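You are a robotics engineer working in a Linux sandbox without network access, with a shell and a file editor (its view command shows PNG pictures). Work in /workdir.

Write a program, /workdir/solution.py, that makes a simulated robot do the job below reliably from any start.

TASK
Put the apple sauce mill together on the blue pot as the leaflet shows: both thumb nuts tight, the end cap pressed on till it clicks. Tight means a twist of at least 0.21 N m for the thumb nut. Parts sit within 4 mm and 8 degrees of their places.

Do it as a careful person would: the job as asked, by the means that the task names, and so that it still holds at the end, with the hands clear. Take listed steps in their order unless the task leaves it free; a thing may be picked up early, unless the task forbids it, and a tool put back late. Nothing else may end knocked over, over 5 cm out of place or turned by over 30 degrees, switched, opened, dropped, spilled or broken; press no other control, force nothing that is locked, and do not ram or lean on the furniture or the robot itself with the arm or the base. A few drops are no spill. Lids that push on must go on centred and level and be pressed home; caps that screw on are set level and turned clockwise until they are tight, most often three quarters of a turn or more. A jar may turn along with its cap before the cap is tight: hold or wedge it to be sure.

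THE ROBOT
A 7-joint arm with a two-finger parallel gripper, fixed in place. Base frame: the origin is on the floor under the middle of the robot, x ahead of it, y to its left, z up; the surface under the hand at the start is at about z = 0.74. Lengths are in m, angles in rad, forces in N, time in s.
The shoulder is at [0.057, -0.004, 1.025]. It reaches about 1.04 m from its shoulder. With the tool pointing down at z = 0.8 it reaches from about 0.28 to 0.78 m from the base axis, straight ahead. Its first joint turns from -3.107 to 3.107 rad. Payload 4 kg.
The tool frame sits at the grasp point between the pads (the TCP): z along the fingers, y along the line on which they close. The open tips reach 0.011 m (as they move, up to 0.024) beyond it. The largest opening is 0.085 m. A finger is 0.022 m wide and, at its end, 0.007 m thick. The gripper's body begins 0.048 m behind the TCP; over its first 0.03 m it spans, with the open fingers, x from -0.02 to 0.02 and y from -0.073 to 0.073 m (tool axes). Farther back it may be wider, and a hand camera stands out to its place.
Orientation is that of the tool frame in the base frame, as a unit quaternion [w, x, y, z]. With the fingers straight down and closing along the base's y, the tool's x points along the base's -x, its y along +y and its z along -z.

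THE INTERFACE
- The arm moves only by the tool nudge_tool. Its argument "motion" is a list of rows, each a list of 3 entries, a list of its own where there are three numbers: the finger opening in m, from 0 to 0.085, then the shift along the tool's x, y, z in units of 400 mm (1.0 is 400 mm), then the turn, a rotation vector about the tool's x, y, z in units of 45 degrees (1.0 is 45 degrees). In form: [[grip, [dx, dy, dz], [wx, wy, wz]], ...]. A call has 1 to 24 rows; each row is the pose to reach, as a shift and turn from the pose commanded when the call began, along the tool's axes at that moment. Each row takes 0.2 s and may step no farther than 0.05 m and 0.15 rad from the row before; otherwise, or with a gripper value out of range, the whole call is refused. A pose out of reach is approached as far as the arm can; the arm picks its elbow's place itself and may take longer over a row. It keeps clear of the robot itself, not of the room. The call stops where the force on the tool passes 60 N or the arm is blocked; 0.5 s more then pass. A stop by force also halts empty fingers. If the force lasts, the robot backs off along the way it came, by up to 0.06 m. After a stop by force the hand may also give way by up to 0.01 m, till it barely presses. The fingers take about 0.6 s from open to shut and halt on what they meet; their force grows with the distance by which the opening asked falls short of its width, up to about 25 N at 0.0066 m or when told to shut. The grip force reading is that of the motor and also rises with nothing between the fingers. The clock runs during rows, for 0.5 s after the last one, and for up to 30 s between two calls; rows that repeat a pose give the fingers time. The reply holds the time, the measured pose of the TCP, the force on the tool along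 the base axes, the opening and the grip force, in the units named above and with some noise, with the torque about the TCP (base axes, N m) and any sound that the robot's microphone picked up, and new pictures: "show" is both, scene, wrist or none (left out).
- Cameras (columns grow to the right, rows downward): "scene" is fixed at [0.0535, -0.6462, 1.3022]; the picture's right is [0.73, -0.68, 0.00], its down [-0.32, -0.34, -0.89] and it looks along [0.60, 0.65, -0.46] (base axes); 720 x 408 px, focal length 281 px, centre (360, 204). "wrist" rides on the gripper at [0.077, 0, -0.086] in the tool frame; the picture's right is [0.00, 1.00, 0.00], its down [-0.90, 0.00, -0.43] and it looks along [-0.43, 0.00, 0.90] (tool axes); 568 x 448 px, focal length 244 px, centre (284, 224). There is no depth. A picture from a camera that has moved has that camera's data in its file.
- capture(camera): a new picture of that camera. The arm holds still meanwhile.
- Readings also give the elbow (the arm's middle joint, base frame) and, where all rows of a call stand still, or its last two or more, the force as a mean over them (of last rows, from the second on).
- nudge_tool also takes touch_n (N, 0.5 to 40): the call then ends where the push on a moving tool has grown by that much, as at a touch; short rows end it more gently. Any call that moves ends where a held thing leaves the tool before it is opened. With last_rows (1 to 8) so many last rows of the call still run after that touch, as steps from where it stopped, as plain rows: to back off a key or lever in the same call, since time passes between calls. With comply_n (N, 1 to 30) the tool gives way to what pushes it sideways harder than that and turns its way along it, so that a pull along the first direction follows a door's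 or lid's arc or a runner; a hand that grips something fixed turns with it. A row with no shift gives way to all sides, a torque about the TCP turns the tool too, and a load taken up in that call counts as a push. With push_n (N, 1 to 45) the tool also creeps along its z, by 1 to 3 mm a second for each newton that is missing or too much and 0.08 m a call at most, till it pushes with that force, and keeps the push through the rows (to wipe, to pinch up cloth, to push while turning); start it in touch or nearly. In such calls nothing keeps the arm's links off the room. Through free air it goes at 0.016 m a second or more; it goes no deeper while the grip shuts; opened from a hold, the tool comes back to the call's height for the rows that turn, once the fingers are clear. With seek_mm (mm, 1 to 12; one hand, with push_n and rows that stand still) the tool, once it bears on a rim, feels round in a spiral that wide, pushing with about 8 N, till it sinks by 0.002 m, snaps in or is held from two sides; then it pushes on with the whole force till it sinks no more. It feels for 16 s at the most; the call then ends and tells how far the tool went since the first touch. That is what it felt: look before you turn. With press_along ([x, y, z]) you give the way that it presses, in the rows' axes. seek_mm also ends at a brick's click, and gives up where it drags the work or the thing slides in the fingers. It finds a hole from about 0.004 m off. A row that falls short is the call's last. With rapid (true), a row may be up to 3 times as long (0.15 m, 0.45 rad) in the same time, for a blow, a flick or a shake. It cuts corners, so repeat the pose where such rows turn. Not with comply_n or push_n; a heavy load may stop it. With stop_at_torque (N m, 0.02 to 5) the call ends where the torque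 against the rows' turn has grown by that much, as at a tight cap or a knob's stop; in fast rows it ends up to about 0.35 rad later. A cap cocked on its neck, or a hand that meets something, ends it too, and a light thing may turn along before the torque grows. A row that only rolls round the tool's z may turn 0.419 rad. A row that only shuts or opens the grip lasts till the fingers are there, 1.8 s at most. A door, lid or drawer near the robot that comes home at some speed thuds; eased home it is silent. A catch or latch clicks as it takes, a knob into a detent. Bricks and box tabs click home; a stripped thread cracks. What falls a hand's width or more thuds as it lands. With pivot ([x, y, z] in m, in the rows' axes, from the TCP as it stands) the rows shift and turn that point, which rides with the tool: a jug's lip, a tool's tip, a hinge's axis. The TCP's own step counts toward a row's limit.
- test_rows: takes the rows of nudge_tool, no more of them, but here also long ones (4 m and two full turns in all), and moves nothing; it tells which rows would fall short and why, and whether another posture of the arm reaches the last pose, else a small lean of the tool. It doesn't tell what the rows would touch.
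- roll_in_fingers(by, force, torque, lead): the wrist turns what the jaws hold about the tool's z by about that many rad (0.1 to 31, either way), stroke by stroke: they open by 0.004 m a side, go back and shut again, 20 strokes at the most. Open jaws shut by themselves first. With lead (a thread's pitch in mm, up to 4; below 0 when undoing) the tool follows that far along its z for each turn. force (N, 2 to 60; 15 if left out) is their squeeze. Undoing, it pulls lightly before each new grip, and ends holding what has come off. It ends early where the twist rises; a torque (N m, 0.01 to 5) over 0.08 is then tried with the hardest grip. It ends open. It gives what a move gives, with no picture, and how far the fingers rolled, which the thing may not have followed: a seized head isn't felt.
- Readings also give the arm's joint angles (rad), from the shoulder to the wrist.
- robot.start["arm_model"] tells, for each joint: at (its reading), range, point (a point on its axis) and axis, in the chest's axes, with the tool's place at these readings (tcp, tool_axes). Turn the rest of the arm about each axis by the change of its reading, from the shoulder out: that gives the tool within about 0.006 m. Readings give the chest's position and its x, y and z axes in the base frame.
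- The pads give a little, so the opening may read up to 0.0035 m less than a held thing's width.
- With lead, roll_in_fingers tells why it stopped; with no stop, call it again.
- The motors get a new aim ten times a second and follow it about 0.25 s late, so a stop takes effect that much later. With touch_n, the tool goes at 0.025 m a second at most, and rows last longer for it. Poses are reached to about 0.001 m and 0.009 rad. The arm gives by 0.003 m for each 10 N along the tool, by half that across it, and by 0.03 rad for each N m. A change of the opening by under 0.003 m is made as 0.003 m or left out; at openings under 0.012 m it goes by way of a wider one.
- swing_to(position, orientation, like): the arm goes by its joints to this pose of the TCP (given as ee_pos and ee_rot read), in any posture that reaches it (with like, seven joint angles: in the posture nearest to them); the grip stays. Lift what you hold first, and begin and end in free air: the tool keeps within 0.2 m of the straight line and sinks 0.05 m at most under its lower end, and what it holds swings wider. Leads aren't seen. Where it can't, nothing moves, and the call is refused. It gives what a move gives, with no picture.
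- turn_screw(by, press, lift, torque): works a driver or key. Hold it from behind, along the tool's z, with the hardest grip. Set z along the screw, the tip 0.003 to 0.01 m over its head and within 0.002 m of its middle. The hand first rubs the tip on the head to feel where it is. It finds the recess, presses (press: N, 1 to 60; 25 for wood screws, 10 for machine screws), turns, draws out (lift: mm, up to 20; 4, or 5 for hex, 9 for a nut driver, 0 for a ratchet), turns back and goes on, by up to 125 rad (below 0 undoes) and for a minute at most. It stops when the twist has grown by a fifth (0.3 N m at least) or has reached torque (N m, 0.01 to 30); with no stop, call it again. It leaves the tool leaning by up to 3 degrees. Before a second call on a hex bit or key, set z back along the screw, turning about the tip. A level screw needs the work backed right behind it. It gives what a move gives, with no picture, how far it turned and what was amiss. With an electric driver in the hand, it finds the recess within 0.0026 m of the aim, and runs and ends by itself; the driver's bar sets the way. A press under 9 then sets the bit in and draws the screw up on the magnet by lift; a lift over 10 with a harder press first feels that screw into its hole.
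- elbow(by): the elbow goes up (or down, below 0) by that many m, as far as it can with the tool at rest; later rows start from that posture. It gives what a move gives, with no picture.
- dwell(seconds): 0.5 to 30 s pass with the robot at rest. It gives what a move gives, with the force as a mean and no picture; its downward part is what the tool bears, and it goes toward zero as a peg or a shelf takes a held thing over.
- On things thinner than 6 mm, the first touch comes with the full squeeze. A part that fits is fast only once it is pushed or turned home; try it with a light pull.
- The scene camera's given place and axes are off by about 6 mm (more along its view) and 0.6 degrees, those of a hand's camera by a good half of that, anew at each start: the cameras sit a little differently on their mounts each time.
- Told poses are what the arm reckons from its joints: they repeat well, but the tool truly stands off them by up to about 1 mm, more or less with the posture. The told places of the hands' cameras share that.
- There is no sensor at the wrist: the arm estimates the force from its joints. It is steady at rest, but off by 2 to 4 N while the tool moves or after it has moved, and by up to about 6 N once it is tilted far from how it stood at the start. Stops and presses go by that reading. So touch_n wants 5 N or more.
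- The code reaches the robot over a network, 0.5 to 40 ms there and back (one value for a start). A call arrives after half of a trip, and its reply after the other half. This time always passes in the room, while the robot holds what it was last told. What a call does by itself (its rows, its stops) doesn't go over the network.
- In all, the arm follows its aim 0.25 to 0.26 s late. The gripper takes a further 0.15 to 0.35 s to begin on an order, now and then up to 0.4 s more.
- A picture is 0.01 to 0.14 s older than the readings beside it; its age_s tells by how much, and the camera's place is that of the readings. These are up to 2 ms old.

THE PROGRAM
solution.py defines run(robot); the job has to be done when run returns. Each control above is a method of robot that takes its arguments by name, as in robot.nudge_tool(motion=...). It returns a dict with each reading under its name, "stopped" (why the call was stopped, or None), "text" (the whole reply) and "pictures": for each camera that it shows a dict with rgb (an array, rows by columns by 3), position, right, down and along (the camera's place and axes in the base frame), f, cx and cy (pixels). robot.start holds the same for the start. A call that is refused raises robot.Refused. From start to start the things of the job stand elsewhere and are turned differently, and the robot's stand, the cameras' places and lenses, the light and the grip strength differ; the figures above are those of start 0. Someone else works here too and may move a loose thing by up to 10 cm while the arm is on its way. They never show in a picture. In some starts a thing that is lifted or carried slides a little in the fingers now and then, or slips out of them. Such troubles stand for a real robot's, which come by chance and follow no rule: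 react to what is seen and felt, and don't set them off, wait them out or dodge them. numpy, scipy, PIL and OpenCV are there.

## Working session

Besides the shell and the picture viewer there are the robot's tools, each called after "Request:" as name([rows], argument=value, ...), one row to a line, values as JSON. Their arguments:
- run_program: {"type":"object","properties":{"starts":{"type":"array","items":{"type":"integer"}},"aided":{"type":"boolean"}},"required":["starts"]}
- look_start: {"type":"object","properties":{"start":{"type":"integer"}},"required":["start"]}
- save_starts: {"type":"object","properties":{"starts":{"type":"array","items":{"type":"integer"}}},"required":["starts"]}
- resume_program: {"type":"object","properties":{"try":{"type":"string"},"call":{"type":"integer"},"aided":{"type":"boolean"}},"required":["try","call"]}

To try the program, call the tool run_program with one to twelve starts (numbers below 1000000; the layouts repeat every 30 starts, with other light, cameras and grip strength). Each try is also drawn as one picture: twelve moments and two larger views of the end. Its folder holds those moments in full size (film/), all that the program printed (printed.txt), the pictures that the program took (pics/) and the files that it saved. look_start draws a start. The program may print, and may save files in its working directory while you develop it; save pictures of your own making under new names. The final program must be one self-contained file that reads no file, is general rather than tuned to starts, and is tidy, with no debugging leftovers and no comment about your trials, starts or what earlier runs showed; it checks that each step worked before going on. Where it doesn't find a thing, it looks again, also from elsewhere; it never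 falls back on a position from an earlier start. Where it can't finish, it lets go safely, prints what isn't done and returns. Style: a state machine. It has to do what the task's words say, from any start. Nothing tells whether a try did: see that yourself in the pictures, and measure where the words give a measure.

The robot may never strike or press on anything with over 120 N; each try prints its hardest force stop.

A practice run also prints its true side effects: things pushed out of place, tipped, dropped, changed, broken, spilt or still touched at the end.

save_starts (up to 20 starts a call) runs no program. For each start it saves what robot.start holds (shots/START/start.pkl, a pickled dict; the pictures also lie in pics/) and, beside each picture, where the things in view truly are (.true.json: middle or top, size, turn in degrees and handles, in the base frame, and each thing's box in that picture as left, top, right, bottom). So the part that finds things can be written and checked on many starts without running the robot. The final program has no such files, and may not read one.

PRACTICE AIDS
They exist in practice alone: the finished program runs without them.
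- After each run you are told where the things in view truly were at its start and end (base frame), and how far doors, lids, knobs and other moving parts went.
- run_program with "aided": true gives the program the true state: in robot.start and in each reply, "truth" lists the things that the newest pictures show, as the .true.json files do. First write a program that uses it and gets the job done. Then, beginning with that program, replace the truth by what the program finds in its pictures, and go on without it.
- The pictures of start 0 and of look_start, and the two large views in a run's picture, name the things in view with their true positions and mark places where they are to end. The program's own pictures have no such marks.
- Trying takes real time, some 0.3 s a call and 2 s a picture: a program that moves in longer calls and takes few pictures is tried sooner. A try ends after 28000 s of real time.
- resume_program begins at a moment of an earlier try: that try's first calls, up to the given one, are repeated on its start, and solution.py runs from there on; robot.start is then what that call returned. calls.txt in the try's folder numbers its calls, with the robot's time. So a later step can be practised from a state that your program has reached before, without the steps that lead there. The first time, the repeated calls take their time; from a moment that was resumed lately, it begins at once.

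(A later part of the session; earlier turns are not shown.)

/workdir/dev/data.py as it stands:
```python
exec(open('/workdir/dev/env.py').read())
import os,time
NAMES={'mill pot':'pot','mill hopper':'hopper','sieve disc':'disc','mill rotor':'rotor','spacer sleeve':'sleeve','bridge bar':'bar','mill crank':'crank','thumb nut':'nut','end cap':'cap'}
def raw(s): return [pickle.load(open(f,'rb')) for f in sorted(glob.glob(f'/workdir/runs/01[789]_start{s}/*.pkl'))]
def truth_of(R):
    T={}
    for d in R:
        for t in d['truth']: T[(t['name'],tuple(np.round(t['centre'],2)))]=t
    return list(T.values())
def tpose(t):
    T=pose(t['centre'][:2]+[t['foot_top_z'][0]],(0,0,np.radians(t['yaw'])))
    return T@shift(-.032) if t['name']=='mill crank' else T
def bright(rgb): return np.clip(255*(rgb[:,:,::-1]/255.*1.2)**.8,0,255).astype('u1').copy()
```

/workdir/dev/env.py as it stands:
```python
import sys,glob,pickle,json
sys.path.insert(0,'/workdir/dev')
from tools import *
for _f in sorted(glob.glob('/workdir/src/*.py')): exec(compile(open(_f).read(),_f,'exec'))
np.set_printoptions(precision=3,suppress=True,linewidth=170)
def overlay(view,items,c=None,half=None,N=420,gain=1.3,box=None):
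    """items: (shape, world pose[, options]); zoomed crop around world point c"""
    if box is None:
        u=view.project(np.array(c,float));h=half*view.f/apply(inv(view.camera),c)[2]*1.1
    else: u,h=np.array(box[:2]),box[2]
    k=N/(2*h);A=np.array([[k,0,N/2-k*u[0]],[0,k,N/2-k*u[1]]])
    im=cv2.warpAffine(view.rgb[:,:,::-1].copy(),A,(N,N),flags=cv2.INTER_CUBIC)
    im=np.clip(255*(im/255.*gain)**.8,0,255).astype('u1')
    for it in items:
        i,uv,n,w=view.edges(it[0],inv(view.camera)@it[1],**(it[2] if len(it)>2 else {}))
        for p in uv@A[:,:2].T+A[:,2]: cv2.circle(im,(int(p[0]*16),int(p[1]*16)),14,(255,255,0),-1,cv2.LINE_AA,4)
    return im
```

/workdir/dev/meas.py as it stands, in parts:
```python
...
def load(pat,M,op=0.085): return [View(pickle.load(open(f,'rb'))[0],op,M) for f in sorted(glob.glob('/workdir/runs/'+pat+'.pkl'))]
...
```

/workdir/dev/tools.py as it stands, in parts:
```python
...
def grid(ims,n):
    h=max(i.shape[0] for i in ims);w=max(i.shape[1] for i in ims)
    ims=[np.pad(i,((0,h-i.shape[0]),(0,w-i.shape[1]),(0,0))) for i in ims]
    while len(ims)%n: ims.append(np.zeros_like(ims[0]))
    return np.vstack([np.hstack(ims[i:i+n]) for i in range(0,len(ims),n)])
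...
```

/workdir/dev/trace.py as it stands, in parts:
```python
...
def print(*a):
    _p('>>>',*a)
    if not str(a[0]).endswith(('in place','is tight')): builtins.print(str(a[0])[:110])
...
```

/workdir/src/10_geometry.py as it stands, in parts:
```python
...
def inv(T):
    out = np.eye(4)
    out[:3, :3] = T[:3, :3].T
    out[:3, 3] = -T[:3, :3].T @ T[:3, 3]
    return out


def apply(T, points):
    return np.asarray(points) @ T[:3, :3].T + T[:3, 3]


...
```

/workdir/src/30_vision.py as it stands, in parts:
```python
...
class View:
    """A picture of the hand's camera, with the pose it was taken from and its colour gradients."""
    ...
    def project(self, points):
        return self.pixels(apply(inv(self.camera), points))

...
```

Request:
run_program(starts=[106,107,108,109,110,111,112,113,114,115], aided=false)

```text
start 106: the program ran to its end; ended at 907 s after 289 calls; force stops 0; side effects: none; picture: runs/040_start106/film.png
truly, at the start (base frame, m): mill pot middle [0.734, 0.091, 0.813], turned -96.0 degrees; mill hopper middle [0.635, 0.401, 0.773], turned 99.0 degrees; sieve disc middle [0.432, -0.026, 0.75], turned 69.0 degrees; mill rotor middle [0.563, -0.224, 0.787], turned -34.0 degrees; spacer sleeve middle [0.602, 0.103, 0.755], turned 23.0 degrees; bridge bar middle [0.532, 0.026, 0.745], turned -91.0 degrees; mill crank middle [0.429, -0.143, 0.761], turned -33.0 degrees; thumb nut middle [0.488, 0.233, 0.749], turned 61.0 degrees; thumb nut middle [0.485, 0.327, 0.749], turned 160.0 degrees; end cap middle [0.658, -0.324, 0.748], turned 50.0 degrees
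truly, at the end (base frame, m): mill pot middle [0.704, 0.079, 0.813], turned -97.0 degrees; mill hopper middle [0.704, 0.078, 0.832], turned 83.0 degrees; sieve disc middle [0.704, 0.079, 0.812], turned 77.0 degrees; mill rotor middle [0.704, 0.079, 0.855], turned 82.0 degrees; spacer sleeve middle [0.705, 0.079, 0.849], turned -14.0 degrees; bridge bar middle [0.704, 0.079, 0.87], turned -97.0 degrees; mill crank middle [0.7, 0.045, 0.899], turned -98.0 degrees; thumb nut middle [0.691, -0.024, 0.884], turned 9.0 degrees; thumb nut middle [0.717, 0.182, 0.884], turned 107.0 degrees; end cap middle [0.705, 0.078, 0.901], turned 86.0 degrees; rotor rest middle [0.606, -0.172, 0.756], turned -78.0 degrees; apple sauce mill leaflet middle [0.944, 0.05, 0.873], turned -90.0 degrees; topping spoon middle [0.775, -0.34, 0.809], turned -90.0 degrees; topping spoon middle [0.775, -0.39, 0.809], turned -90.0 degrees
the hopper is in place
the disc is in place
the rotor is in place
the sleeve is in place
the bar is in place
the first nut is in place
the first nut is tight
the second nut is in place
the second nut is tight
the crank is in place
the cap is in place
the mill is together, both nuts are tight and the cap has clicked

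start 107: the program ran to its end; ended at 965 s after 328 calls; force stops 0; side effects: none; picture: runs/040_start107/film.png
truly, at the start (base frame, m): mill pot middle [0.679, 0.19, 0.813], turned 83.0 degrees; mill hopper middle [0.784, 0.505, 0.773], turned -22.0 degrees; sieve disc middle [0.619, -0.081, 0.75], turned -110.0 degrees; mill rotor middle [0.512, -0.108, 0.787], turned 147.0 degrees; spacer sleeve middle [0.502, 0.522, 0.755], turned 87.0 degrees; bridge bar middle [0.472, 0.118, 0.745], turned 106.0 degrees; mill crank middle [0.805, 0.031, 0.761], turned -176.0 degrees; thumb nut middle [0.846, 0.334, 0.749], turned -64.0 degrees; thumb nut middle [0.534, 0.379, 0.749], turned 77.0 degrees; end cap middle [0.651, -0.22, 0.748], turned -115.0 degrees
truly, at the end (base frame, m): mill pot middle [0.657, 0.192, 0.813], turned 83.0 degrees; mill hopper middle [0.657, 0.192, 0.832], turned -97.0 degrees; sieve disc middle [0.656, 0.191, 0.812], turned -92.0 degrees; mill rotor middle [0.657, 0.191, 0.855], turned -98.0 degrees; spacer sleeve middle [0.656, 0.192, 0.849], turned 60.0 degrees; bridge bar middle [0.657, 0.192, 0.87], turned 83.0 degrees; mill crank middle [0.652, 0.158, 0.899], turned -97.0 degrees; thumb nut middle [0.644, 0.088, 0.884], turned -88.0 degrees; thumb nut middle [0.67, 0.295, 0.884], turned 50.0 degrees; end cap middle [0.657, 0.191, 0.901], turned -83.0 degrees; rotor rest middle [0.765, -0.055, 0.756], turned -90.0 degrees; topping spoon middle [0.825, -0.24, 0.809], turned -90.0 degrees; topping spoon middle [0.825, -0.29, 0.809], turned -90.0 degrees; topping spoon middle [0.825, -0.34, 0.809], turned -90.0 degrees; apple sauce mill leaflet middle [0.98, 0.046, 0.873], turned -87.0 degrees; spoon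 block middle [0.825, -0.345, 0.755], turned -90.0 degrees
the hopper is in place
approach: the disc is not where it was
the disc is in place
the rotor is in place
the sleeve is in place
the bar is in place
the first nut is in place
the first nut is tight
the second nut is in place
the second nut is tight
the crank is in place
the cap is in place
the mill is together, both nuts are tight and the cap has clicked

start 108: the program ran to its end; ended at 923 s after 321 calls; force stops 0; side effects: none; picture: runs/040_start108/film.png
truly, at the start (base frame, m): mill pot middle [0.705, 0.166, 0.813], turned -168.0 degrees; mill hopper middle [0.752, 0.44, 0.773], turned 70.0 degrees; sieve disc middle [0.541, -0.188, 0.75], turned 97.0 degrees; mill rotor middle [0.525, -0.098, 0.787], turned -121.0 degrees; spacer sleeve middle [0.395, 0.439, 0.755], turned -2.0 degrees; bridge bar middle [0.455, 0.282, 0.745], turned 36.0 degrees; mill crank middle [0.663, -0.139, 0.761], turned -82.0 degrees; thumb nut middle [0.608, -0.034, 0.749], turned -35.0 degrees; thumb nut middle [0.479, 0.429, 0.749], turned 70.0 degrees; end cap middle [0.73, -0.124, 0.748], turned 68.0 degrees
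truly, at the end (base frame, m): mill pot middle [0.624, 0.093, 0.813], turned -171.0 degrees; mill hopper middle [0.624, 0.093, 0.832], turned 9.0 degrees; sieve disc middle [0.623, 0.093, 0.812], turned 167.0 degrees; mill rotor middle [0.624, 0.093, 0.855], turned -171.0 degrees; spacer sleeve middle [0.624, 0.093, 0.849], turned -52.0 degrees; bridge bar middle [0.623, 0.093, 0.87], turned 9.0 degrees; mill crank middle [0.658, 0.098, 0.899], turned 9.0 degrees; thumb nut middle [0.727, 0.109, 0.884], turned -119.0 degrees; thumb nut middle [0.522, 0.076, 0.884], turned 11.0 degrees; end cap middle [0.624, 0.093, 0.901], turned 92.0 degrees; rotor rest middle [0.765, -0.055, 0.756], turned -90.0 degrees; topping spoon middle [0.825, -0.24, 0.809], turned -90.0 degrees; topping spoon middle [0.825, -0.29, 0.809], turned -90.0 degrees; topping spoon middle [0.825, -0.34, 0.809], turned -90.0 degrees; spoon block middle [0.825, -0.345, 0.755], turned -90.0 degrees; topping spoon middle [0.825, -0.39, 0.809], turned -90.0 degrees
the hopper is in place
the disc is in place
the rotor is in place
the sleeve is in place
the bar is in place
the first nut is in place
the first nut is tight
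the second nut is in place
the second nut is tight
the crank is in place
the cap is in place
the mill is together, both nuts are tight and the cap has clicked

start 109: the program ran to its end; ended at 915 s after 294 calls; force stops 0; side effects: none; picture: runs/040_start109/film.png
truly, at the start (base frame, m): mill pot middle [0.768, 0.037, 0.813], turned -95.0 degrees; mill hopper middle [0.853, 0.43, 0.773], turned -65.0 degrees; sieve disc middle [0.621, -0.197, 0.75], turned -36.0 degrees; mill rotor middle [0.511, -0.252, 0.787], turned 131.0 degrees; spacer sleeve middle [0.736, 0.246, 0.755], turned 151.0 degrees; bridge bar middle [0.48, 0.137, 0.745], turned -80.0 degrees; mill crank middle [0.451, -0.083, 0.761], turned 107.0 degrees; thumb nut middle [0.606, -0.017, 0.749], turned -110.0 degrees; thumb nut middle [0.586, 0.259, 0.749], turned -143.0 degrees; end cap middle [0.661, -0.309, 0.748], turned 115.0 degrees
truly, at the end (base frame, m): mill pot middle [0.715, 0.013, 0.813], turned -98.0 degrees; mill hopper middle [0.716, 0.013, 0.832], turned -98.0 degrees; sieve disc middle [0.715, 0.013, 0.812], turned -19.0 degrees; mill rotor middle [0.716, 0.014, 0.855], turned 83.0 degrees; spacer sleeve middle [0.715, 0.013, 0.849], turned 139.0 degrees; bridge bar middle [0.716, 0.014, 0.87], turned -98.0 degrees; mill crank middle [0.719, 0.048, 0.899], turned 84.0 degrees; thumb nut middle [0.701, -0.09, 0.884], turned -111.0 degrees; thumb nut middle [0.729, 0.117, 0.884], turned 177.0 degrees; end cap middle [0.716, 0.015, 0.901], turned 147.0 degrees; rotor rest middle [0.765, -0.155, 0.756], turned -90.0 degrees; apple sauce mill leaflet middle [0.98, 0.012, 0.873], turned -89.0 degrees; topping spoon middle [0.825, -0.34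, 0.809], turned -90.0 degrees; topping spoon middle [0.825, -0.39, 0.809], turned -90.0 degrees
the hopper is in place
the disc is in place
the rotor is in place
the sleeve is in place
the bar is in place
the first nut is in place
the first nut is tight
the second nut is in place
the second nut is tight
the crank is in place
the cap is in place
the mill is together, both nuts are tight and the cap has clicked

start 110: the program ran to its end; ended at 939 s after 306 calls; force stops 0; side effects: none; picture: runs/040_start110/film.png
truly, at the start (base frame, m): mill pot middle [0.633, 0.062, 0.813], turned -95.0 degrees; mill hopper middle [0.637, 0.318, 0.773], turned 4.0 degrees; sieve disc middle [0.553, -0.146, 0.75], turned -87.0 degrees; mill rotor middle [0.443, -0.268, 0.787], turned 160.0 degrees; spacer sleeve middle [0.455, 0.382, 0.755], turned -21.0 degrees; bridge bar middle [0.397, -0.003, 0.745], turned -33.0 degrees; mill crank middle [0.618, -0.289, 0.761], turned 138.0 degrees; thumb nut middle [0.403, 0.426, 0.749], turned 21.0 degrees; thumb nut middle [0.429, 0.22, 0.749], turned 103.0 degrees; end cap middle [0.448, -0.126, 0.748], turned -124.0 degrees
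truly, at the end (base frame, m): mill pot middle [0.633, 0.062, 0.813], turned -95.0 degrees; mill hopper middle [0.634, 0.063, 0.832], turned -95.0 degrees; sieve disc middle [0.632, 0.062, 0.812], turned -100.0 degrees; mill rotor middle [0.632, 0.062, 0.855], turned -95.0 degrees; spacer sleeve middle [0.632, 0.062, 0.849], turned -62.0 degrees; bridge bar middle [0.633, 0.063, 0.87], turned -95.0 degrees; mill crank middle [0.629, 0.028, 0.899], turned -96.0 degrees; thumb nut middle [0.624, -0.042, 0.884], turned -55.0 degrees; thumb nut middle [0.642, 0.166, 0.884], turned 77.0 degrees; end cap middle [0.632, 0.062, 0.901], turned -104.0 degrees; rotor rest middle [0.665, -0.155, 0.756], turned -90.0 degrees; apple sauce mill leaflet middle [0.883, 0.074, 0.873], turned -92.0 degrees; topping spoon middle [0.725, -0.34, 0.809], turned -90.0 degrees; topping spoon middle [0.725, -0.39, 0.809], turned -90.0 degrees; topping spoon middle [0.725, -0.44, 0.809], turned -90.0 degrees
approach: the hopper is not where it was
the hopper is in place
the disc is in place
the rotor is in place
the sleeve is in place
the bar is in place
the first nut is in place
the first nut is tight
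the second nut is in place
the second nut is tight
the crank is in place
the cap is in place
the mill is together, both nuts are tight and the cap has clicked

start 111: the program ran to its end; ended at 2085 s after 956 calls; force stops 0; side effects: none; picture: runs/040_start111/film.png
truly, at the start (base frame, m): mill pot middle [0.722, 0.164, 0.813], turned 9.0 degrees; mill hopper middle [0.687, 0.511, 0.773], turned -74.0 degrees; sieve disc middle [0.613, -0.009, 0.75], turned -94.0 degrees; mill rotor middle [0.848, -0.065, 0.787], turned -105.0 degrees; spacer sleeve middle [0.513, 0.545, 0.755], turned 4.0 degrees; bridge bar middle [0.704, 0.315, 0.745], turned 1.0 degrees; mill crank middle [0.478, -0.074, 0.761], turned 115.0 degrees; thumb nut middle [0.528, 0.315, 0.749], turned 43.0 degrees; thumb nut middle [0.535, 0.395, 0.749], turned -93.0 degrees; end cap middle [0.489, 0.072, 0.748], turned 124.0 degrees
truly, at the end (base frame, m): mill pot middle [0.623, 0.083, 0.813], turned 6.0 degrees; mill hopper middle [0.624, 0.083, 0.832], turned -174.0 degrees; sieve disc middle [0.624, 0.083, 0.812], turned -82.0 degrees; mill rotor middle [0.915, -0.123, 0.755], turned -160.0 degrees; bridge bar middle [0.704, 0.315, 0.745], turned 1.0 degrees; mill crank middle [0.478, -0.074, 0.761], turned 115.0 degrees; thumb nut middle [0.528, 0.315, 0.749], turned 43.0 degrees; end cap middle [0.489, 0.072, 0.748], turned 124.0 degrees; rotor rest middle [0.765, -0.005, 0.756], turned -90.0 degrees
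the hopper is in place
approach: the disc is not where it was
the disc is in place
carry: stopped in row 5: the held thing left the tool; the commanded pose is now the measured one
no move is open
no move is open
no move is open
no move is open
no move is open
no move is open
no move is open
no move is open
not done: fit the rotor, fit the sleeve, fit the bar, fit the first nut, fit the second nut, fit the crank, fit the cap

start 112: the program ran to its end; ended at 893 s after 290 calls; force stops 0; side effects: none; picture: runs/040_start112/film.png
truly, at the start (base frame, m): mill pot middle [0.74, 0.101, 0.813], turned -93.0 degrees; mill hopper middle [0.725, 0.375, 0.773], turned -90.0 degrees; sieve disc middle [0.626, -0.123, 0.75], turned -111.0 degrees; mill rotor middle [0.567, 0.084, 0.781], turned 110.0 degrees; spacer sleeve middle [0.496, 0.244, 0.755], turned -49.0 degrees; bridge bar middle [0.465, -0.04, 0.745], turned -120.0 degrees; mill crank middle [0.754, -0.211, 0.761], turned -131.0 degrees; thumb nut middle [0.565, 0.389, 0.749], turned -151.0 degrees; end cap middle [0.558, -0.303, 0.748], turned -74.0 degrees; caddy deck middle [0.665, -0.458, 0.754], turned -90.0 degrees
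truly, at the end (base frame, m): mill pot middle [0.707, 0.083, 0.813], turned -95.0 degrees; mill hopper middle [0.708, 0.082, 0.832], turned -95.0 degrees; sieve disc middle [0.707, 0.082, 0.812], turned -89.0 degrees; mill rotor middle [0.707, 0.082, 0.855], turned 85.0 degrees; spacer sleeve middle [0.707, 0.082, 0.849], turned -72.0 degrees; bridge bar middle [0.708, 0.082, 0.87], turned -95.0 degrees; mill crank middle [0.704, 0.048, 0.899], turned -95.0 degrees; thumb nut middle [0.716, 0.186, 0.884], turned 168.0 degrees; thumb nut middle [0.698, -0.021, 0.884], turned -87.0 degrees; end cap middle [0.707, 0.081, 0.901], turned -37.0 degrees; rotor rest middle [0.765, -0.105, 0.756], turned -90.0 degrees; topping spoon middle [0.825, -0.29, 0.809], turned -90.0 degrees; topping spoon middle [0.825, -0.34, 0.809], turned -90.0 degrees; apple sauce mill leaflet middle [0.99, 0.101, 0.873], turned -89.0 degrees; topping spoon middle [0.825, -0.39, 0.809], turned -90.0 degrees; spoon block middle [0.825, -0.395, 0.755], turned -90.0 degrees
the hopper is in place
the disc is in place
the rotor is in place
the sleeve is in place
the bar is in place
the first nut is in place
the first nut is tight
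the second nut is in place
the second nut is tight
the crank is in place
the cap is in place
the mill is together, both nuts are tight and the cap has clicked

start 113: the program ran to its end; ended at 848 s after 264 calls; force stops 0; side effects: none; picture: runs/040_start113/film.png
truly, at the start (base frame, m): mill pot middle [0.716, 0.132, 0.813], turned -82.0 degrees; mill hopper middle [0.753, 0.42, 0.773], turned -85.0 degrees; sieve disc middle [0.531, 0.038, 0.75], turned -32.0 degrees; mill rotor middle [0.579, -0.121, 0.787], turned -154.0 degrees; spacer sleeve middle [0.601, 0.455, 0.755], turned -90.0 degrees; bridge bar middle [0.506, 0.295, 0.745], turned 102.0 degrees; mill crank middle [0.722, -0.177, 0.761], turned 29.0 degrees; thumb nut middle [0.529, 0.477, 0.749], turned -30.0 degrees; thumb nut middle [0.592, 0.374, 0.749], turned 11.0 degrees; end cap middle [0.42, -0.046, 0.748], turned -65.0 degrees; rotor rest middle [0.765, -0.055, 0.756], turned -90.0 degrees; topping spoon middle [0.825, -0.24, 0.809], turned -90.0 degrees
truly, at the end (base frame, m): mill pot middle [0.716, 0.132, 0.813], turned -82.0 degrees; mill hopper middle [0.717, 0.131, 0.832], turned -82.0 degrees; sieve disc middle [0.717, 0.132, 0.812], turned -22.0 degrees; mill rotor middle [0.717, 0.132, 0.855], turned -83.0 degrees; spacer sleeve middle [0.718, 0.132, 0.849], turned -124.0 degrees; bridge bar middle [0.717, 0.131, 0.87], turned 97.0 degrees; mill crank middle [0.713, 0.166, 0.899], turned 98.0 degrees; thumb nut middle [0.73, 0.029, 0.884], turned -93.0 degrees; thumb nut middle [0.702, 0.235, 0.884], turned -20.0 degrees; end cap middle [0.717, 0.133, 0.901], turned -136.0 degrees; rotor rest middle [0.765, -0.055, 0.756], turned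 -90.0 degrees; topping spoon middle [0.825, -0.24, 0.809], turned -90.0 degrees; topping spoon middle [0.825, -0.29, 0.809], turned -90.0 degrees; topping spoon middle [0.825, -0.34, 0.809], turned -90.0 degrees; spoon block middle [0.825, -0.345, 0.755], turned -90.0 degrees; topping spoon middle [0.825, -0.39, 0.809], turned -90.0 degrees
the hopper is in place
the disc is in place
the rotor is in place
the sleeve is in place
the bar is in place
the first nut is in place
the first nut is tight
the second nut is in place
the second nut is tight
the crank is in place
the cap is in place
the mill is together, both nuts are tight and the cap has clicked

start 114: the program ran to its end; ended at 918 s after 306 calls; force stops 0; side effects: none; picture: runs/040_start114/film.png
truly, at the start (base frame, m): mill pot middle [0.644, 0.01, 0.813], turned -99.0 degrees; mill hopper middle [0.642, 0.337, 0.773], turned 78.0 degrees; sieve disc middle [0.495, -0.218, 0.75], turned -90.0 degrees; mill rotor middle [0.39, -0.216, 0.787], turned -38.0 degrees; spacer sleeve middle [0.323, 0.219, 0.755], turned -105.0 degrees; bridge bar middle [0.496, -0.012, 0.745], turned -102.0 degrees; mill crank middle [0.57, -0.366, 0.761], turned 32.0 degrees; thumb nut middle [0.446, 0.151, 0.749], turned 66.0 degrees; thumb nut middle [0.366, 0.099, 0.749], turned 9.0 degrees; end cap middle [0.385, -0.025, 0.748], turned 97.0 degrees; apple sauce mill leaflet middle [0.882, 0.083, 0.873], turned -90.0 degrees; rotor rest middle [0.665, -0.205, 0.756], turned -90.0 degrees
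truly, at the end (base frame, m): mill pot middle [0.644, 0.01, 0.813], turned -99.0 degrees; mill hopper middle [0.644, 0.01, 0.832], turned 81.0 degrees; sieve disc middle [0.644, 0.01, 0.812], turned -14.0 degrees; mill rotor middle [0.644, 0.01, 0.855], turned 82.0 degrees; bridge bar middle [0.644, 0.01, 0.87], turned -99.0 degrees; mill crank middle [0.65, 0.044, 0.899], turned 81.0 degrees; thumb nut middle [0.659, 0.113, 0.884], turned 43.0 degrees; thumb nut middle [0.628, -0.093, 0.884], turned -50.0 degrees; end cap middle [0.644, 0.011, 0.901], turned 97.0 degrees; rotor rest middle [0.665, -0.205, 0.756], turned -90.0 degrees; apple sauce mill leaflet middle [0.882, 0.083, 0.873], turned -90.0 degrees; topping spoon middle [0.725, -0.39, 0.809], turned -90.0 degrees; topping spoon middle [0.725, -0.44, 0.809], turned -90.0 degrees
the hopper is in place
the disc is in place
the rotor is in place
the sleeve is in place
the bar is in place
the first nut is in place
the first nut is tight
the second nut is in place
the second nut is tight
approach: the crank is not where it was
the crank is in place
the cap is in place
the mill is together, both nuts are tight and the cap has clicked

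start 115: the program ran to its end; ended at 1112 s after 441 calls; force stops 0; side effects: none; picture: runs/040_start115/film.png
truly, at the start (base frame, m): mill pot middle [0.652, 0.066, 0.813], turned -115.0 degrees; mill hopper middle [0.664, 0.395, 0.773], turned 91.0 degrees; sieve disc middle [0.521, -0.149, 0.75], turned -179.0 degrees; mill rotor middle [0.659, -0.166, 0.801], turned -122.0 degrees; spacer sleeve middle [0.468, 0.267, 0.755], turned 104.0 degrees; bridge bar middle [0.402, 0.046, 0.745], turned 94.0 degrees; mill crank middle [0.466, -0.284, 0.761], turned -107.0 degrees; thumb nut middle [0.39, 0.374, 0.749], turned -8.0 degrees; thumb nut middle [0.485, 0.052, 0.749], turned -125.0 degrees; end cap middle [0.709, -0.264, 0.748], turned -115.0 degrees; rotor rest middle [0.628, -0.169, 0.756], turned -95.0 degrees; topping spoon middle [0.725, -0.34, 0.809], turned -90.0 degrees; topping spoon middle [0.725, -0.39, 0.809], turned -90.0 degrees
truly, at the end (base frame, m): mill pot middle [0.652, 0.066, 0.813], turned -115.0 degrees; mill hopper middle [0.652, 0.066, 0.832], turned 64.0 degrees; sieve disc middle [0.652, 0.066, 0.812], turned -162.0 degrees; mill rotor middle [0.653, 0.066, 0.855], turned -116.0 degrees; spacer sleeve middle [0.653, 0.066, 0.849], turned 79.0 degrees; bridge bar middle [0.652, 0.066, 0.87], turned 64.0 degrees; mill crank middle [0.667, 0.097, 0.899], turned 64.0 degrees; thumb nut middle [0.607, -0.028, 0.884], turned -78.0 degrees; thumb nut middle [0.697, 0.159, 0.884], turned -151.0 degrees; end cap middle [0.653, 0.067, 0.901], turned -77.0 degrees; rotor rest middle [0.628, -0.169, 0.756], turned -95.0 degrees; apple sauce mill leaflet middle [0.894, 0.05, 0.873], turned -90.0 degrees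; topping spoon middle [0.725, -0.34, 0.809], turned -90.0 degrees; topping spoon middle [0.725, -0.39, 0.809], turned -90.0 degrees; topping spoon middle [0.725, -0.44, 0.809], turned -90.0 degrees
the hopper is in place
the disc is in place
the rotor is in place
the sleeve is in place
carry: the held thing left the tool; the commanded pose is now the measured one
the bar is in place
the first nut is in place
the first nut is tight
the second nut is in place
the second nut is tight
seat: the crank does not go in
the crank is in place
the cap is in place
the mill is together, both nuts are tight and the cap has clicked
```

```bash
cd /workdir; ls runs/040_start111 runs/040_start111/film runs/040_start111/pics 2>/dev/null | head -40; grep -n "left the tool" runs/040_start111/calls.txt | head; wc -l runs/040_start111/calls.txt; sed -n 1,5p runs/040_start111/calls.txt
```

```text
runs/040_start111:
calls.txt
film
film.png
pics
printed.txt
solution.py

runs/040_start111/film:
00_0s.png
01_38s.png
02_123s.png
03_186s.png
04_300s.png
05_424s.png
06_714s.png
07_984s.png
08_1219s.png
09_1428s.png
10_1788s.png
11_2085s.png

runs/040_start111/pics:
000_scene.json
000_scene.png
000_wrist.json
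000_wrist.png
004_wrist.json
004_wrist.png
008_wrist.json
008_wrist.png
011_wrist.json
011_wrist.png
015_wrist.json
015_wrist.png
018_wrist.json
018_wrist.png
022_wrist.json
022_wrist.png
026_wrist.json
956 runs/040_start111/calls.txt
1 6.8 s swing_to
2 7.9 s nudge_tool
3 8.0 s capture
4 11.2 s swing_to
5 12.3 s nudge_tool
```

View /workdir/runs/040_start111/film.png

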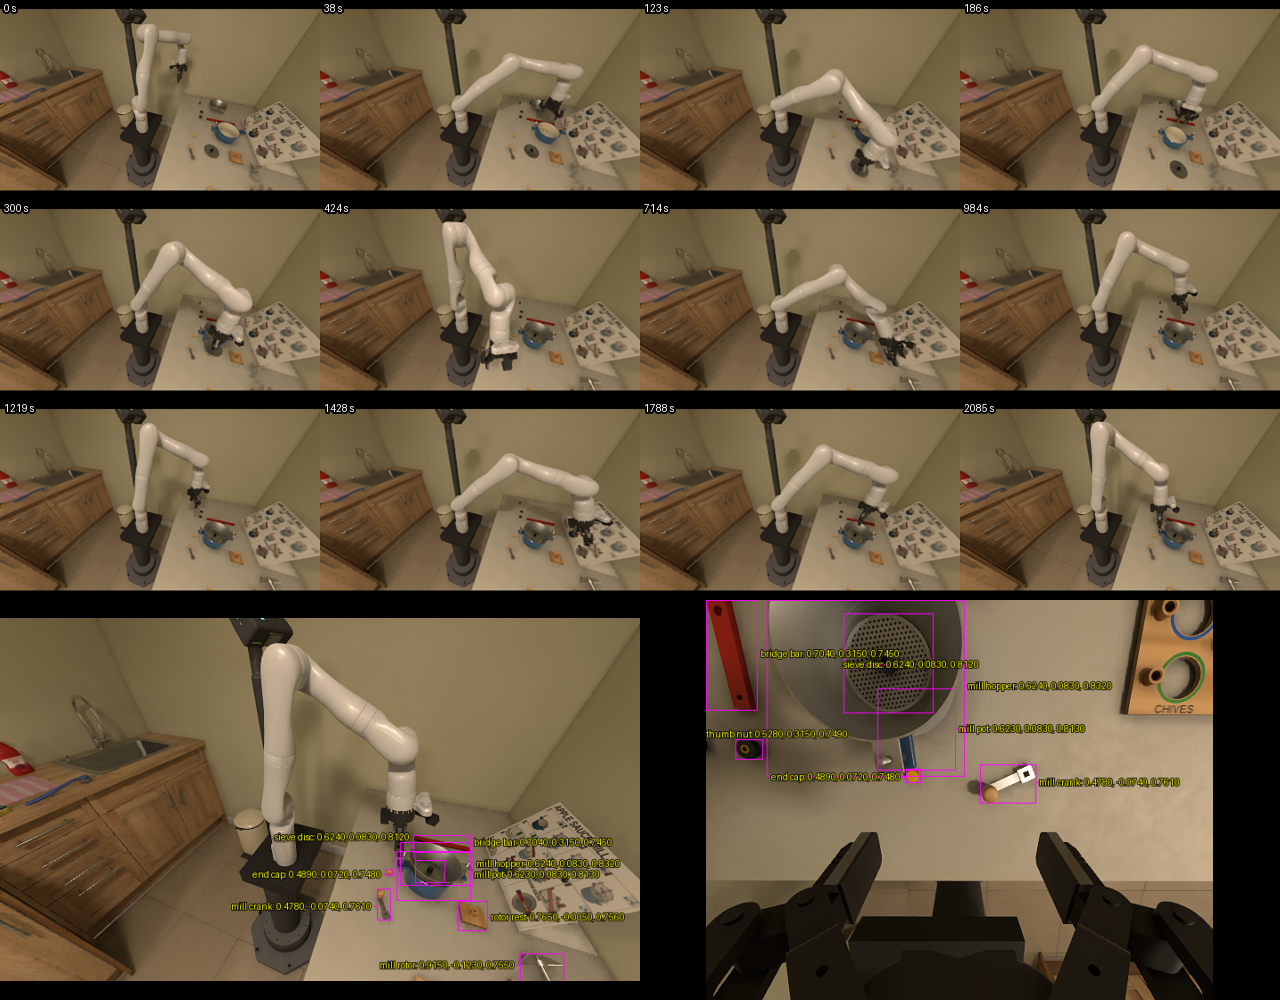

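```bash
cd /workdir && cat dev/lib.py dev/p1.py dev/v.py; cat runs/040_start111/pics/004_wrist.json; awk '$2>300 && $2<520' runs/040_start111/calls.txt | tr '\n' ';' | cut -c1-3500
```

```text
exec(open('/workdir/dev/data.py').read())
def loadv(run,i):
    d=pickle.load(open(f'/workdir/runs/{run}/v{i:03d}.pkl','rb'));pc=dict(d['pc']);pc['rgb']=cv2.imdecode(pc['rgb'],1)
    v=View(pc,d['width'],d['mount']);v.id=i;d['view']=v;return d
def draw(d,zoom=1.0,marks=True,box=None):
    v=d['view'];im=bright(v.rgb);x0,y0,x1,y1=box or (0,0,568,448)
    im=cv2.resize(im[y0:y1,x0:x1],None,fx=zoom,fy=zoom,interpolation=cv2.INTER_CUBIC)
    P=dict(d['poses'])
    if d['held'] is not None: P[d['move'][0]]=d['tool']@d['held']
    for n,T in P.items() if marks else ():
        cov=[apply(U,SHAPES[kind_of(m)].triangles) for m,U in P.items() if m!=n and distance(U,T)<.2]
        i,uv,_,w=v.edges(SHAPES[kind_of(n)],inv(v.camera)@T,cover=np.concatenate(cov) if cov else None)
        col=(0,255,255) if d['held'] is not None and n==d['move'][0] else (255,255,0)
        for p in ((uv-[x0,y0]+.5)*zoom-.5)[::2]: cv2.circle(im,(int(p[0]*16),int(p[1]*16)),10,col,-1,cv2.LINE_AA,4)
    cv2.putText(im,'%d %s'%(v.id,d['state']),(4,16),0,.55,(0,0,255),2);return im
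def crops(run,ids,P,half=.025,size=240,marks=False):
    out=[]
    for i in ids:
        d=loadv(run,i);v=d['view'];uv=v.project(np.array(P));r=int(half*v.f/max(apply(inv(v.camera),P)[2],.02))
        u,w=np.round(uv).astype(int)
        if r<u<568-r and r<w<448-r and v.free[w,u]: out.append(cv2.resize(draw(d,size/(2*r),marks,(u-r,w-r,u+r,w+r)),(size,size)))
    return out
np.set_printoptions(precision=2,suppress=True,linewidth=200)
import time;t0=time.time()
exec(open('/workdir/dev/data.py').read())
print('load %.1f'%(time.time()-t0),{k:len(v) for k,v in UPRIGHT_HOLDS.items()})
def world(s):
    W=pickle.load(open(f'/workdir/dev/W{s}.pk','rb'));w=World(np.eye(4));w.clutter=W.pop('clutter')
    w.poses={{'nut':'first nut','nut2':'second nut'}.get(k,k):v for k,v in W.items()}
    if s==25: w.poses['rotor']=[tpose(t) for t in truth_of(raw(25)) if t['name']=='mill rotor'][0];w.clutter=w.clutter[cKDTree(w.cloud('rotor')).query(w.clutter)[0]>.004]
    w.mark_out();return w
if __name__=='__main__':
 for s in eval(sys.argv[1]):
    w=world(s);cur=tool_at((.6,0,1),0);o=[];t0=time.time()
    for i in range(20):
        if not w.pending(): break
        m=w.next_move()
        if m is None: o.append('STUCK '+w.pending()[0]);break
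        d=' %.0fmm'%(distance(m.goal,w.poses['pot'])*1e3) if m.purpose=='drag' else ''
        if m.purpose!='fit' or m.cost>1.8 or abs(m.hold.pitch)>.3: o.append('%s%s %s p%.0f c%.1f'%('' if m.purpose=='fit' else m.purpose.upper()+' ',m.name,d,np.degrees(m.hold.pitch),m.cost))
        k=kind_of(m.name);A=w.poses[m.name]@m.hold.tool;B=m.goal@m.hold.tool
        if w.room().route(cur,joints_for(cur,np.zeros(7)),drawn_back(A,way_in(A)),hand_balls(m.hold.opening)) is None: o.append('NOROUTE1 '+m.name)
        if k!='pot':
            e=SEATS[k][1]*MM if m.purpose=='fit' else .02
            if w.room([m.name]).route(drawn_back(A,.04),joints_for(A),lifted(B,e+.012),np.vstack([hand_balls(m.hold.width),load_balls(k,inv(m.hold.tool))])) is None: o.append('NOROUTE2 '+m.name)
        cur=drawn_back(B,.06)
        w.poses[m.name]=m.goal
        if m.purpose=='fit': w.fitted.append(m.name)
        else: w.parked.add(m.name)
    print(s,'; '.join(o),'%.0fs'%(time.time()-t0),flush=True)
exec(open('/workdir/dev/lib.py').read())
if __name__=='__main__':
    ids=eval(sys.argv[2]);z=float(sys.argv[3]) if len(sys.argv)>3 else 1
    box=eval(sys.argv[5]) if len(sys.argv)>5 else None
    ims=[draw(loadv(sys.argv[1],i),z,len(sys.argv)<5 or sys.argv[4]=='1',box) for i in ids]
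    cv2.imwrite('/workdir/pics/a.png',grid(ims,min(len(ims),max(1,1750//ims[0].shape[1]))))
{"position": [0.4907, 0.1918, 1.0898], "right": [0.4084, -0.9128, 0.0024], "down": [-0.844, -0.3766, 0.3818], "along": [-0.3477, -0.1579, -0.9242], "f": 244.1, "cx": 284.0, "cy": 224.0, "age_s": 0.039}149 300.4 s nudge_tool;150 302.0 s swing_to;151 303.0 s nudge_tool;152 303.0 s capture;153 305.5 s nudge_tool;154 305.5 s capture;155 306.6 s nudge_tool;156 308.2 s nudge_tool;157 309.6 s nudge_tool;158 311.3 s nudge_tool;159 311.3 s capture;160 312.9 s nudge_tool;161 315.5 s swing_to;162 316.9 s nudge_tool;163 316.9 s capture;164 318.3 s nudge_tool;165 318.4 s capture;166 321.4 s nudge_tool;167 322.8 s nudge_tool;168 324.5 s nudge_tool;169 324.6 s capture;170 326.6 s nudge_tool;171 328.0 s nudge_tool;172 330.3 s nudge_tool;173 331.9 s nudge_tool;174 336.3 s swing_to;175 337.4 s nudge_tool;176 337.5 s capture;177 340.7 s swing_to;178 341.8 s nudge_tool;179 341.8 s capture;180 343.4 s swing_to;181 344.5 s nudge_tool;182 344.5 s capture;183 346.5 s swing_to;184 347.6 s nudge_tool;185 347.6 s capture;186 349.4 s swing_to;187 350.6 s nudge_tool;188 350.6 s capture;189 355.8 s swing_to;190 356.9 s nudge_tool;191 356.9 s capture;192 371.4 s swing_to;193 372.5 s nudge_tool;194 372.6 s capture;195 376.9 s swing_to;196 378.1 s nudge_tool;197 378.1 s capture;198 382.6 s swing_to;199 383.7 s nudge_tool;200 383.8 s capture;201 388.1 s swing_to;202 389.2 s nudge_tool;203 389.3 s capture;204 402.7 s swing_to;205 403.8 s nudge_tool;206 403.9 s capture;207 406.4 s swing_to;208 407.5 s nudge_tool;209 407.5 s capture;210 409.2 s swing_to;211 410.4 s nudge_tool;212 410.4 s capture;213 411.9 s swing_to;214 413.1 s nudge_tool;215 413.1 s capture;216 414.8 s swing_to;217 415.9 s nudge_tool;218 416.0 s capture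;219 418.4 s swing_to;220 420.3 s nudge_tool;221 420.3 s capture;222 422.9 s swing_to;223 424.0 s nudge_tool;224 424.0 s capture;225 426.6 s swing_to;226 427.7 s nudge_tool;227 427.7 s capture;228 460.7 s swing_to;229 461.8 s nudge_tool;230 461.9 s capture;231 465.6 s swing_to;232 468.7 s swing_to;233 469.8 s nudge_tool;234 469.8 s capture;235 473.0 s swing_to;236 474.1 s nudge_tool;237 474.2 s capture;238 475.7 s swing_to;239 476.9 s nudge_tool;240 476.9 s capture;241 478.8 s swing_to;242 480.0 s nudge_tool;243 480.0 s capture;244 481.9 s swing_to;245 483.1 s nudge_tool;246 483.1 s capture;247 488.3 s swing_to;248 489.4 s nudge_tool;249 489.4 s capture;250 503.3 s swing_to;251 504.5 s nudge_tool;252 504.5 s capture;253 508.9 s swing_to;254 510.0 s nudge_tool;255 510.1 s capture;256 514.5 s swing_to;257 515.7 s nudge_tool;258 515.7 s capture;
```

```bash
cd /workdir && cat dev/data.py | head -40; export OMP_NUM_THREADS=1; cat > dev/pp.py <<'E'
exec(open('/workdir/dev/lib.py').read())
import json
def plain(run,i,mount=np.eye(4),opening=.085):
    pc=json.load(open(f'/workdir/runs/{run}/pics/{i:03d}_wrist.json'));pc={k:np.array(v) if isinstance(v,list) else v for k,v in pc.items()}
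    pc['rgb']=cv2.imread(f'/workdir/runs/{run}/pics/{i:03d}_wrist.png')[...,::-1].copy()
    v=View(pc,opening,mount);v.id=i;return v
E
ls runs/040_start111/pics | grep wrist.png | sed -n 35,80p | tr '\n' ' '
```

```text
exec(open('/workdir/dev/env.py').read())
import os,time
NAMES={'mill pot':'pot','mill hopper':'hopper','sieve disc':'disc','mill rotor':'rotor','spacer sleeve':'sleeve','bridge bar':'bar','mill crank':'crank','thumb nut':'nut','end cap':'cap'}
def raw(s): return [pickle.load(open(f,'rb')) for f in sorted(glob.glob(f'/workdir/runs/01[789]_start{s}/*.pkl'))]
def truth_of(R):
    T={}
    for d in R:
        for t in d['truth']: T[(t['name'],tuple(np.round(t['centre'],2)))]=t
    return list(T.values())
def tpose(t):
    T=pose(t['centre'][:2]+[t['foot_top_z'][0]],(0,0,np.radians(t['yaw'])))
    return T@shift(-.032) if t['name']=='mill crank' else T
def bright(rgb): return np.clip(255*(rgb[:,:,::-1]/255.*1.2)**.8,0,255).astype('u1').copy()
119_wrist.png 124_wrist.png 129_wrist.png 131_wrist.png 138_wrist.png 141_wrist.png 144_wrist.png 147_wrist.png 151_wrist.png 154_wrist.png 158_wrist.png 161_wrist.png 164_wrist.png 169_wrist.png 171_wrist.png 175_wrist.png 180_wrist.png 182_wrist.png 187_wrist.png 192_wrist.png 194_wrist.png 198_wrist.png 206_wrist.png 209_wrist.png 212_wrist.png 215_wrist.png 218_wrist.png 222_wrist.png 225_wrist.png 229_wrist.png 232_wrist.png 235_wrist.png 239_wrist.png 242_wrist.png 245_wrist.png 248_wrist.png 251_wrist.png 254_wrist.png 258_wrist.png 261_wrist.png 265_wrist.png 269_wrist.png 272_wrist.png 275_wrist.png 278_wrist.png 281_wrist.png 
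```

```bash
cd /workdir && export OMP_NUM_THREADS=1 && cat > dev/x.py <<'E'
exec(open('/workdir/dev/pp.py').read())
import re
run='040_start111'
ids=sorted(int(re.findall(r'(\d+)_wrist',f)[0]) for f in glob.glob(f'/workdir/runs/{run}/pics/*_wrist.png'))
P=np.array([.915,-.123,.755]);out=[]
for i in ids:
    if i<150 or i>420: continue
    v=plain(run,i);uv=v.project(P);z=apply(inv(v.camera),P)[2]
    if 40<uv[0]<528 and 40<uv[1]<330 and z>0: out.append((z,i))
print([(i,round(z,2)) for z,i in out])
ims=[]
for z,i in sorted(out)[:6]:
    v=plain(run,i);im=bright(v.rgb);cv2.putText(im,str(i),(4,16),0,.55,(0,0,255),2);ims.append(im)
cv2.imwrite('/workdir/pics/a.png',grid(ims,3))
E
python dev/x.py
```

```text
[(192, np.float64(0.23)), (194, np.float64(0.19)), (198, np.float64(0.19)), (212, np.float64(0.33)), (248, np.float64(0.35)), (251, np.float64(0.35)), (265, np.float64(0.25)), (275, np.float64(0.34)), (311, np.float64(0.35)), (314, np.float64(0.34)), (333, np.float64(0.34)), (368, np.float64(0.35)), (371, np.float64(0.35)), (384, np.float64(0.25)), (393, np.float64(0.33))]
```

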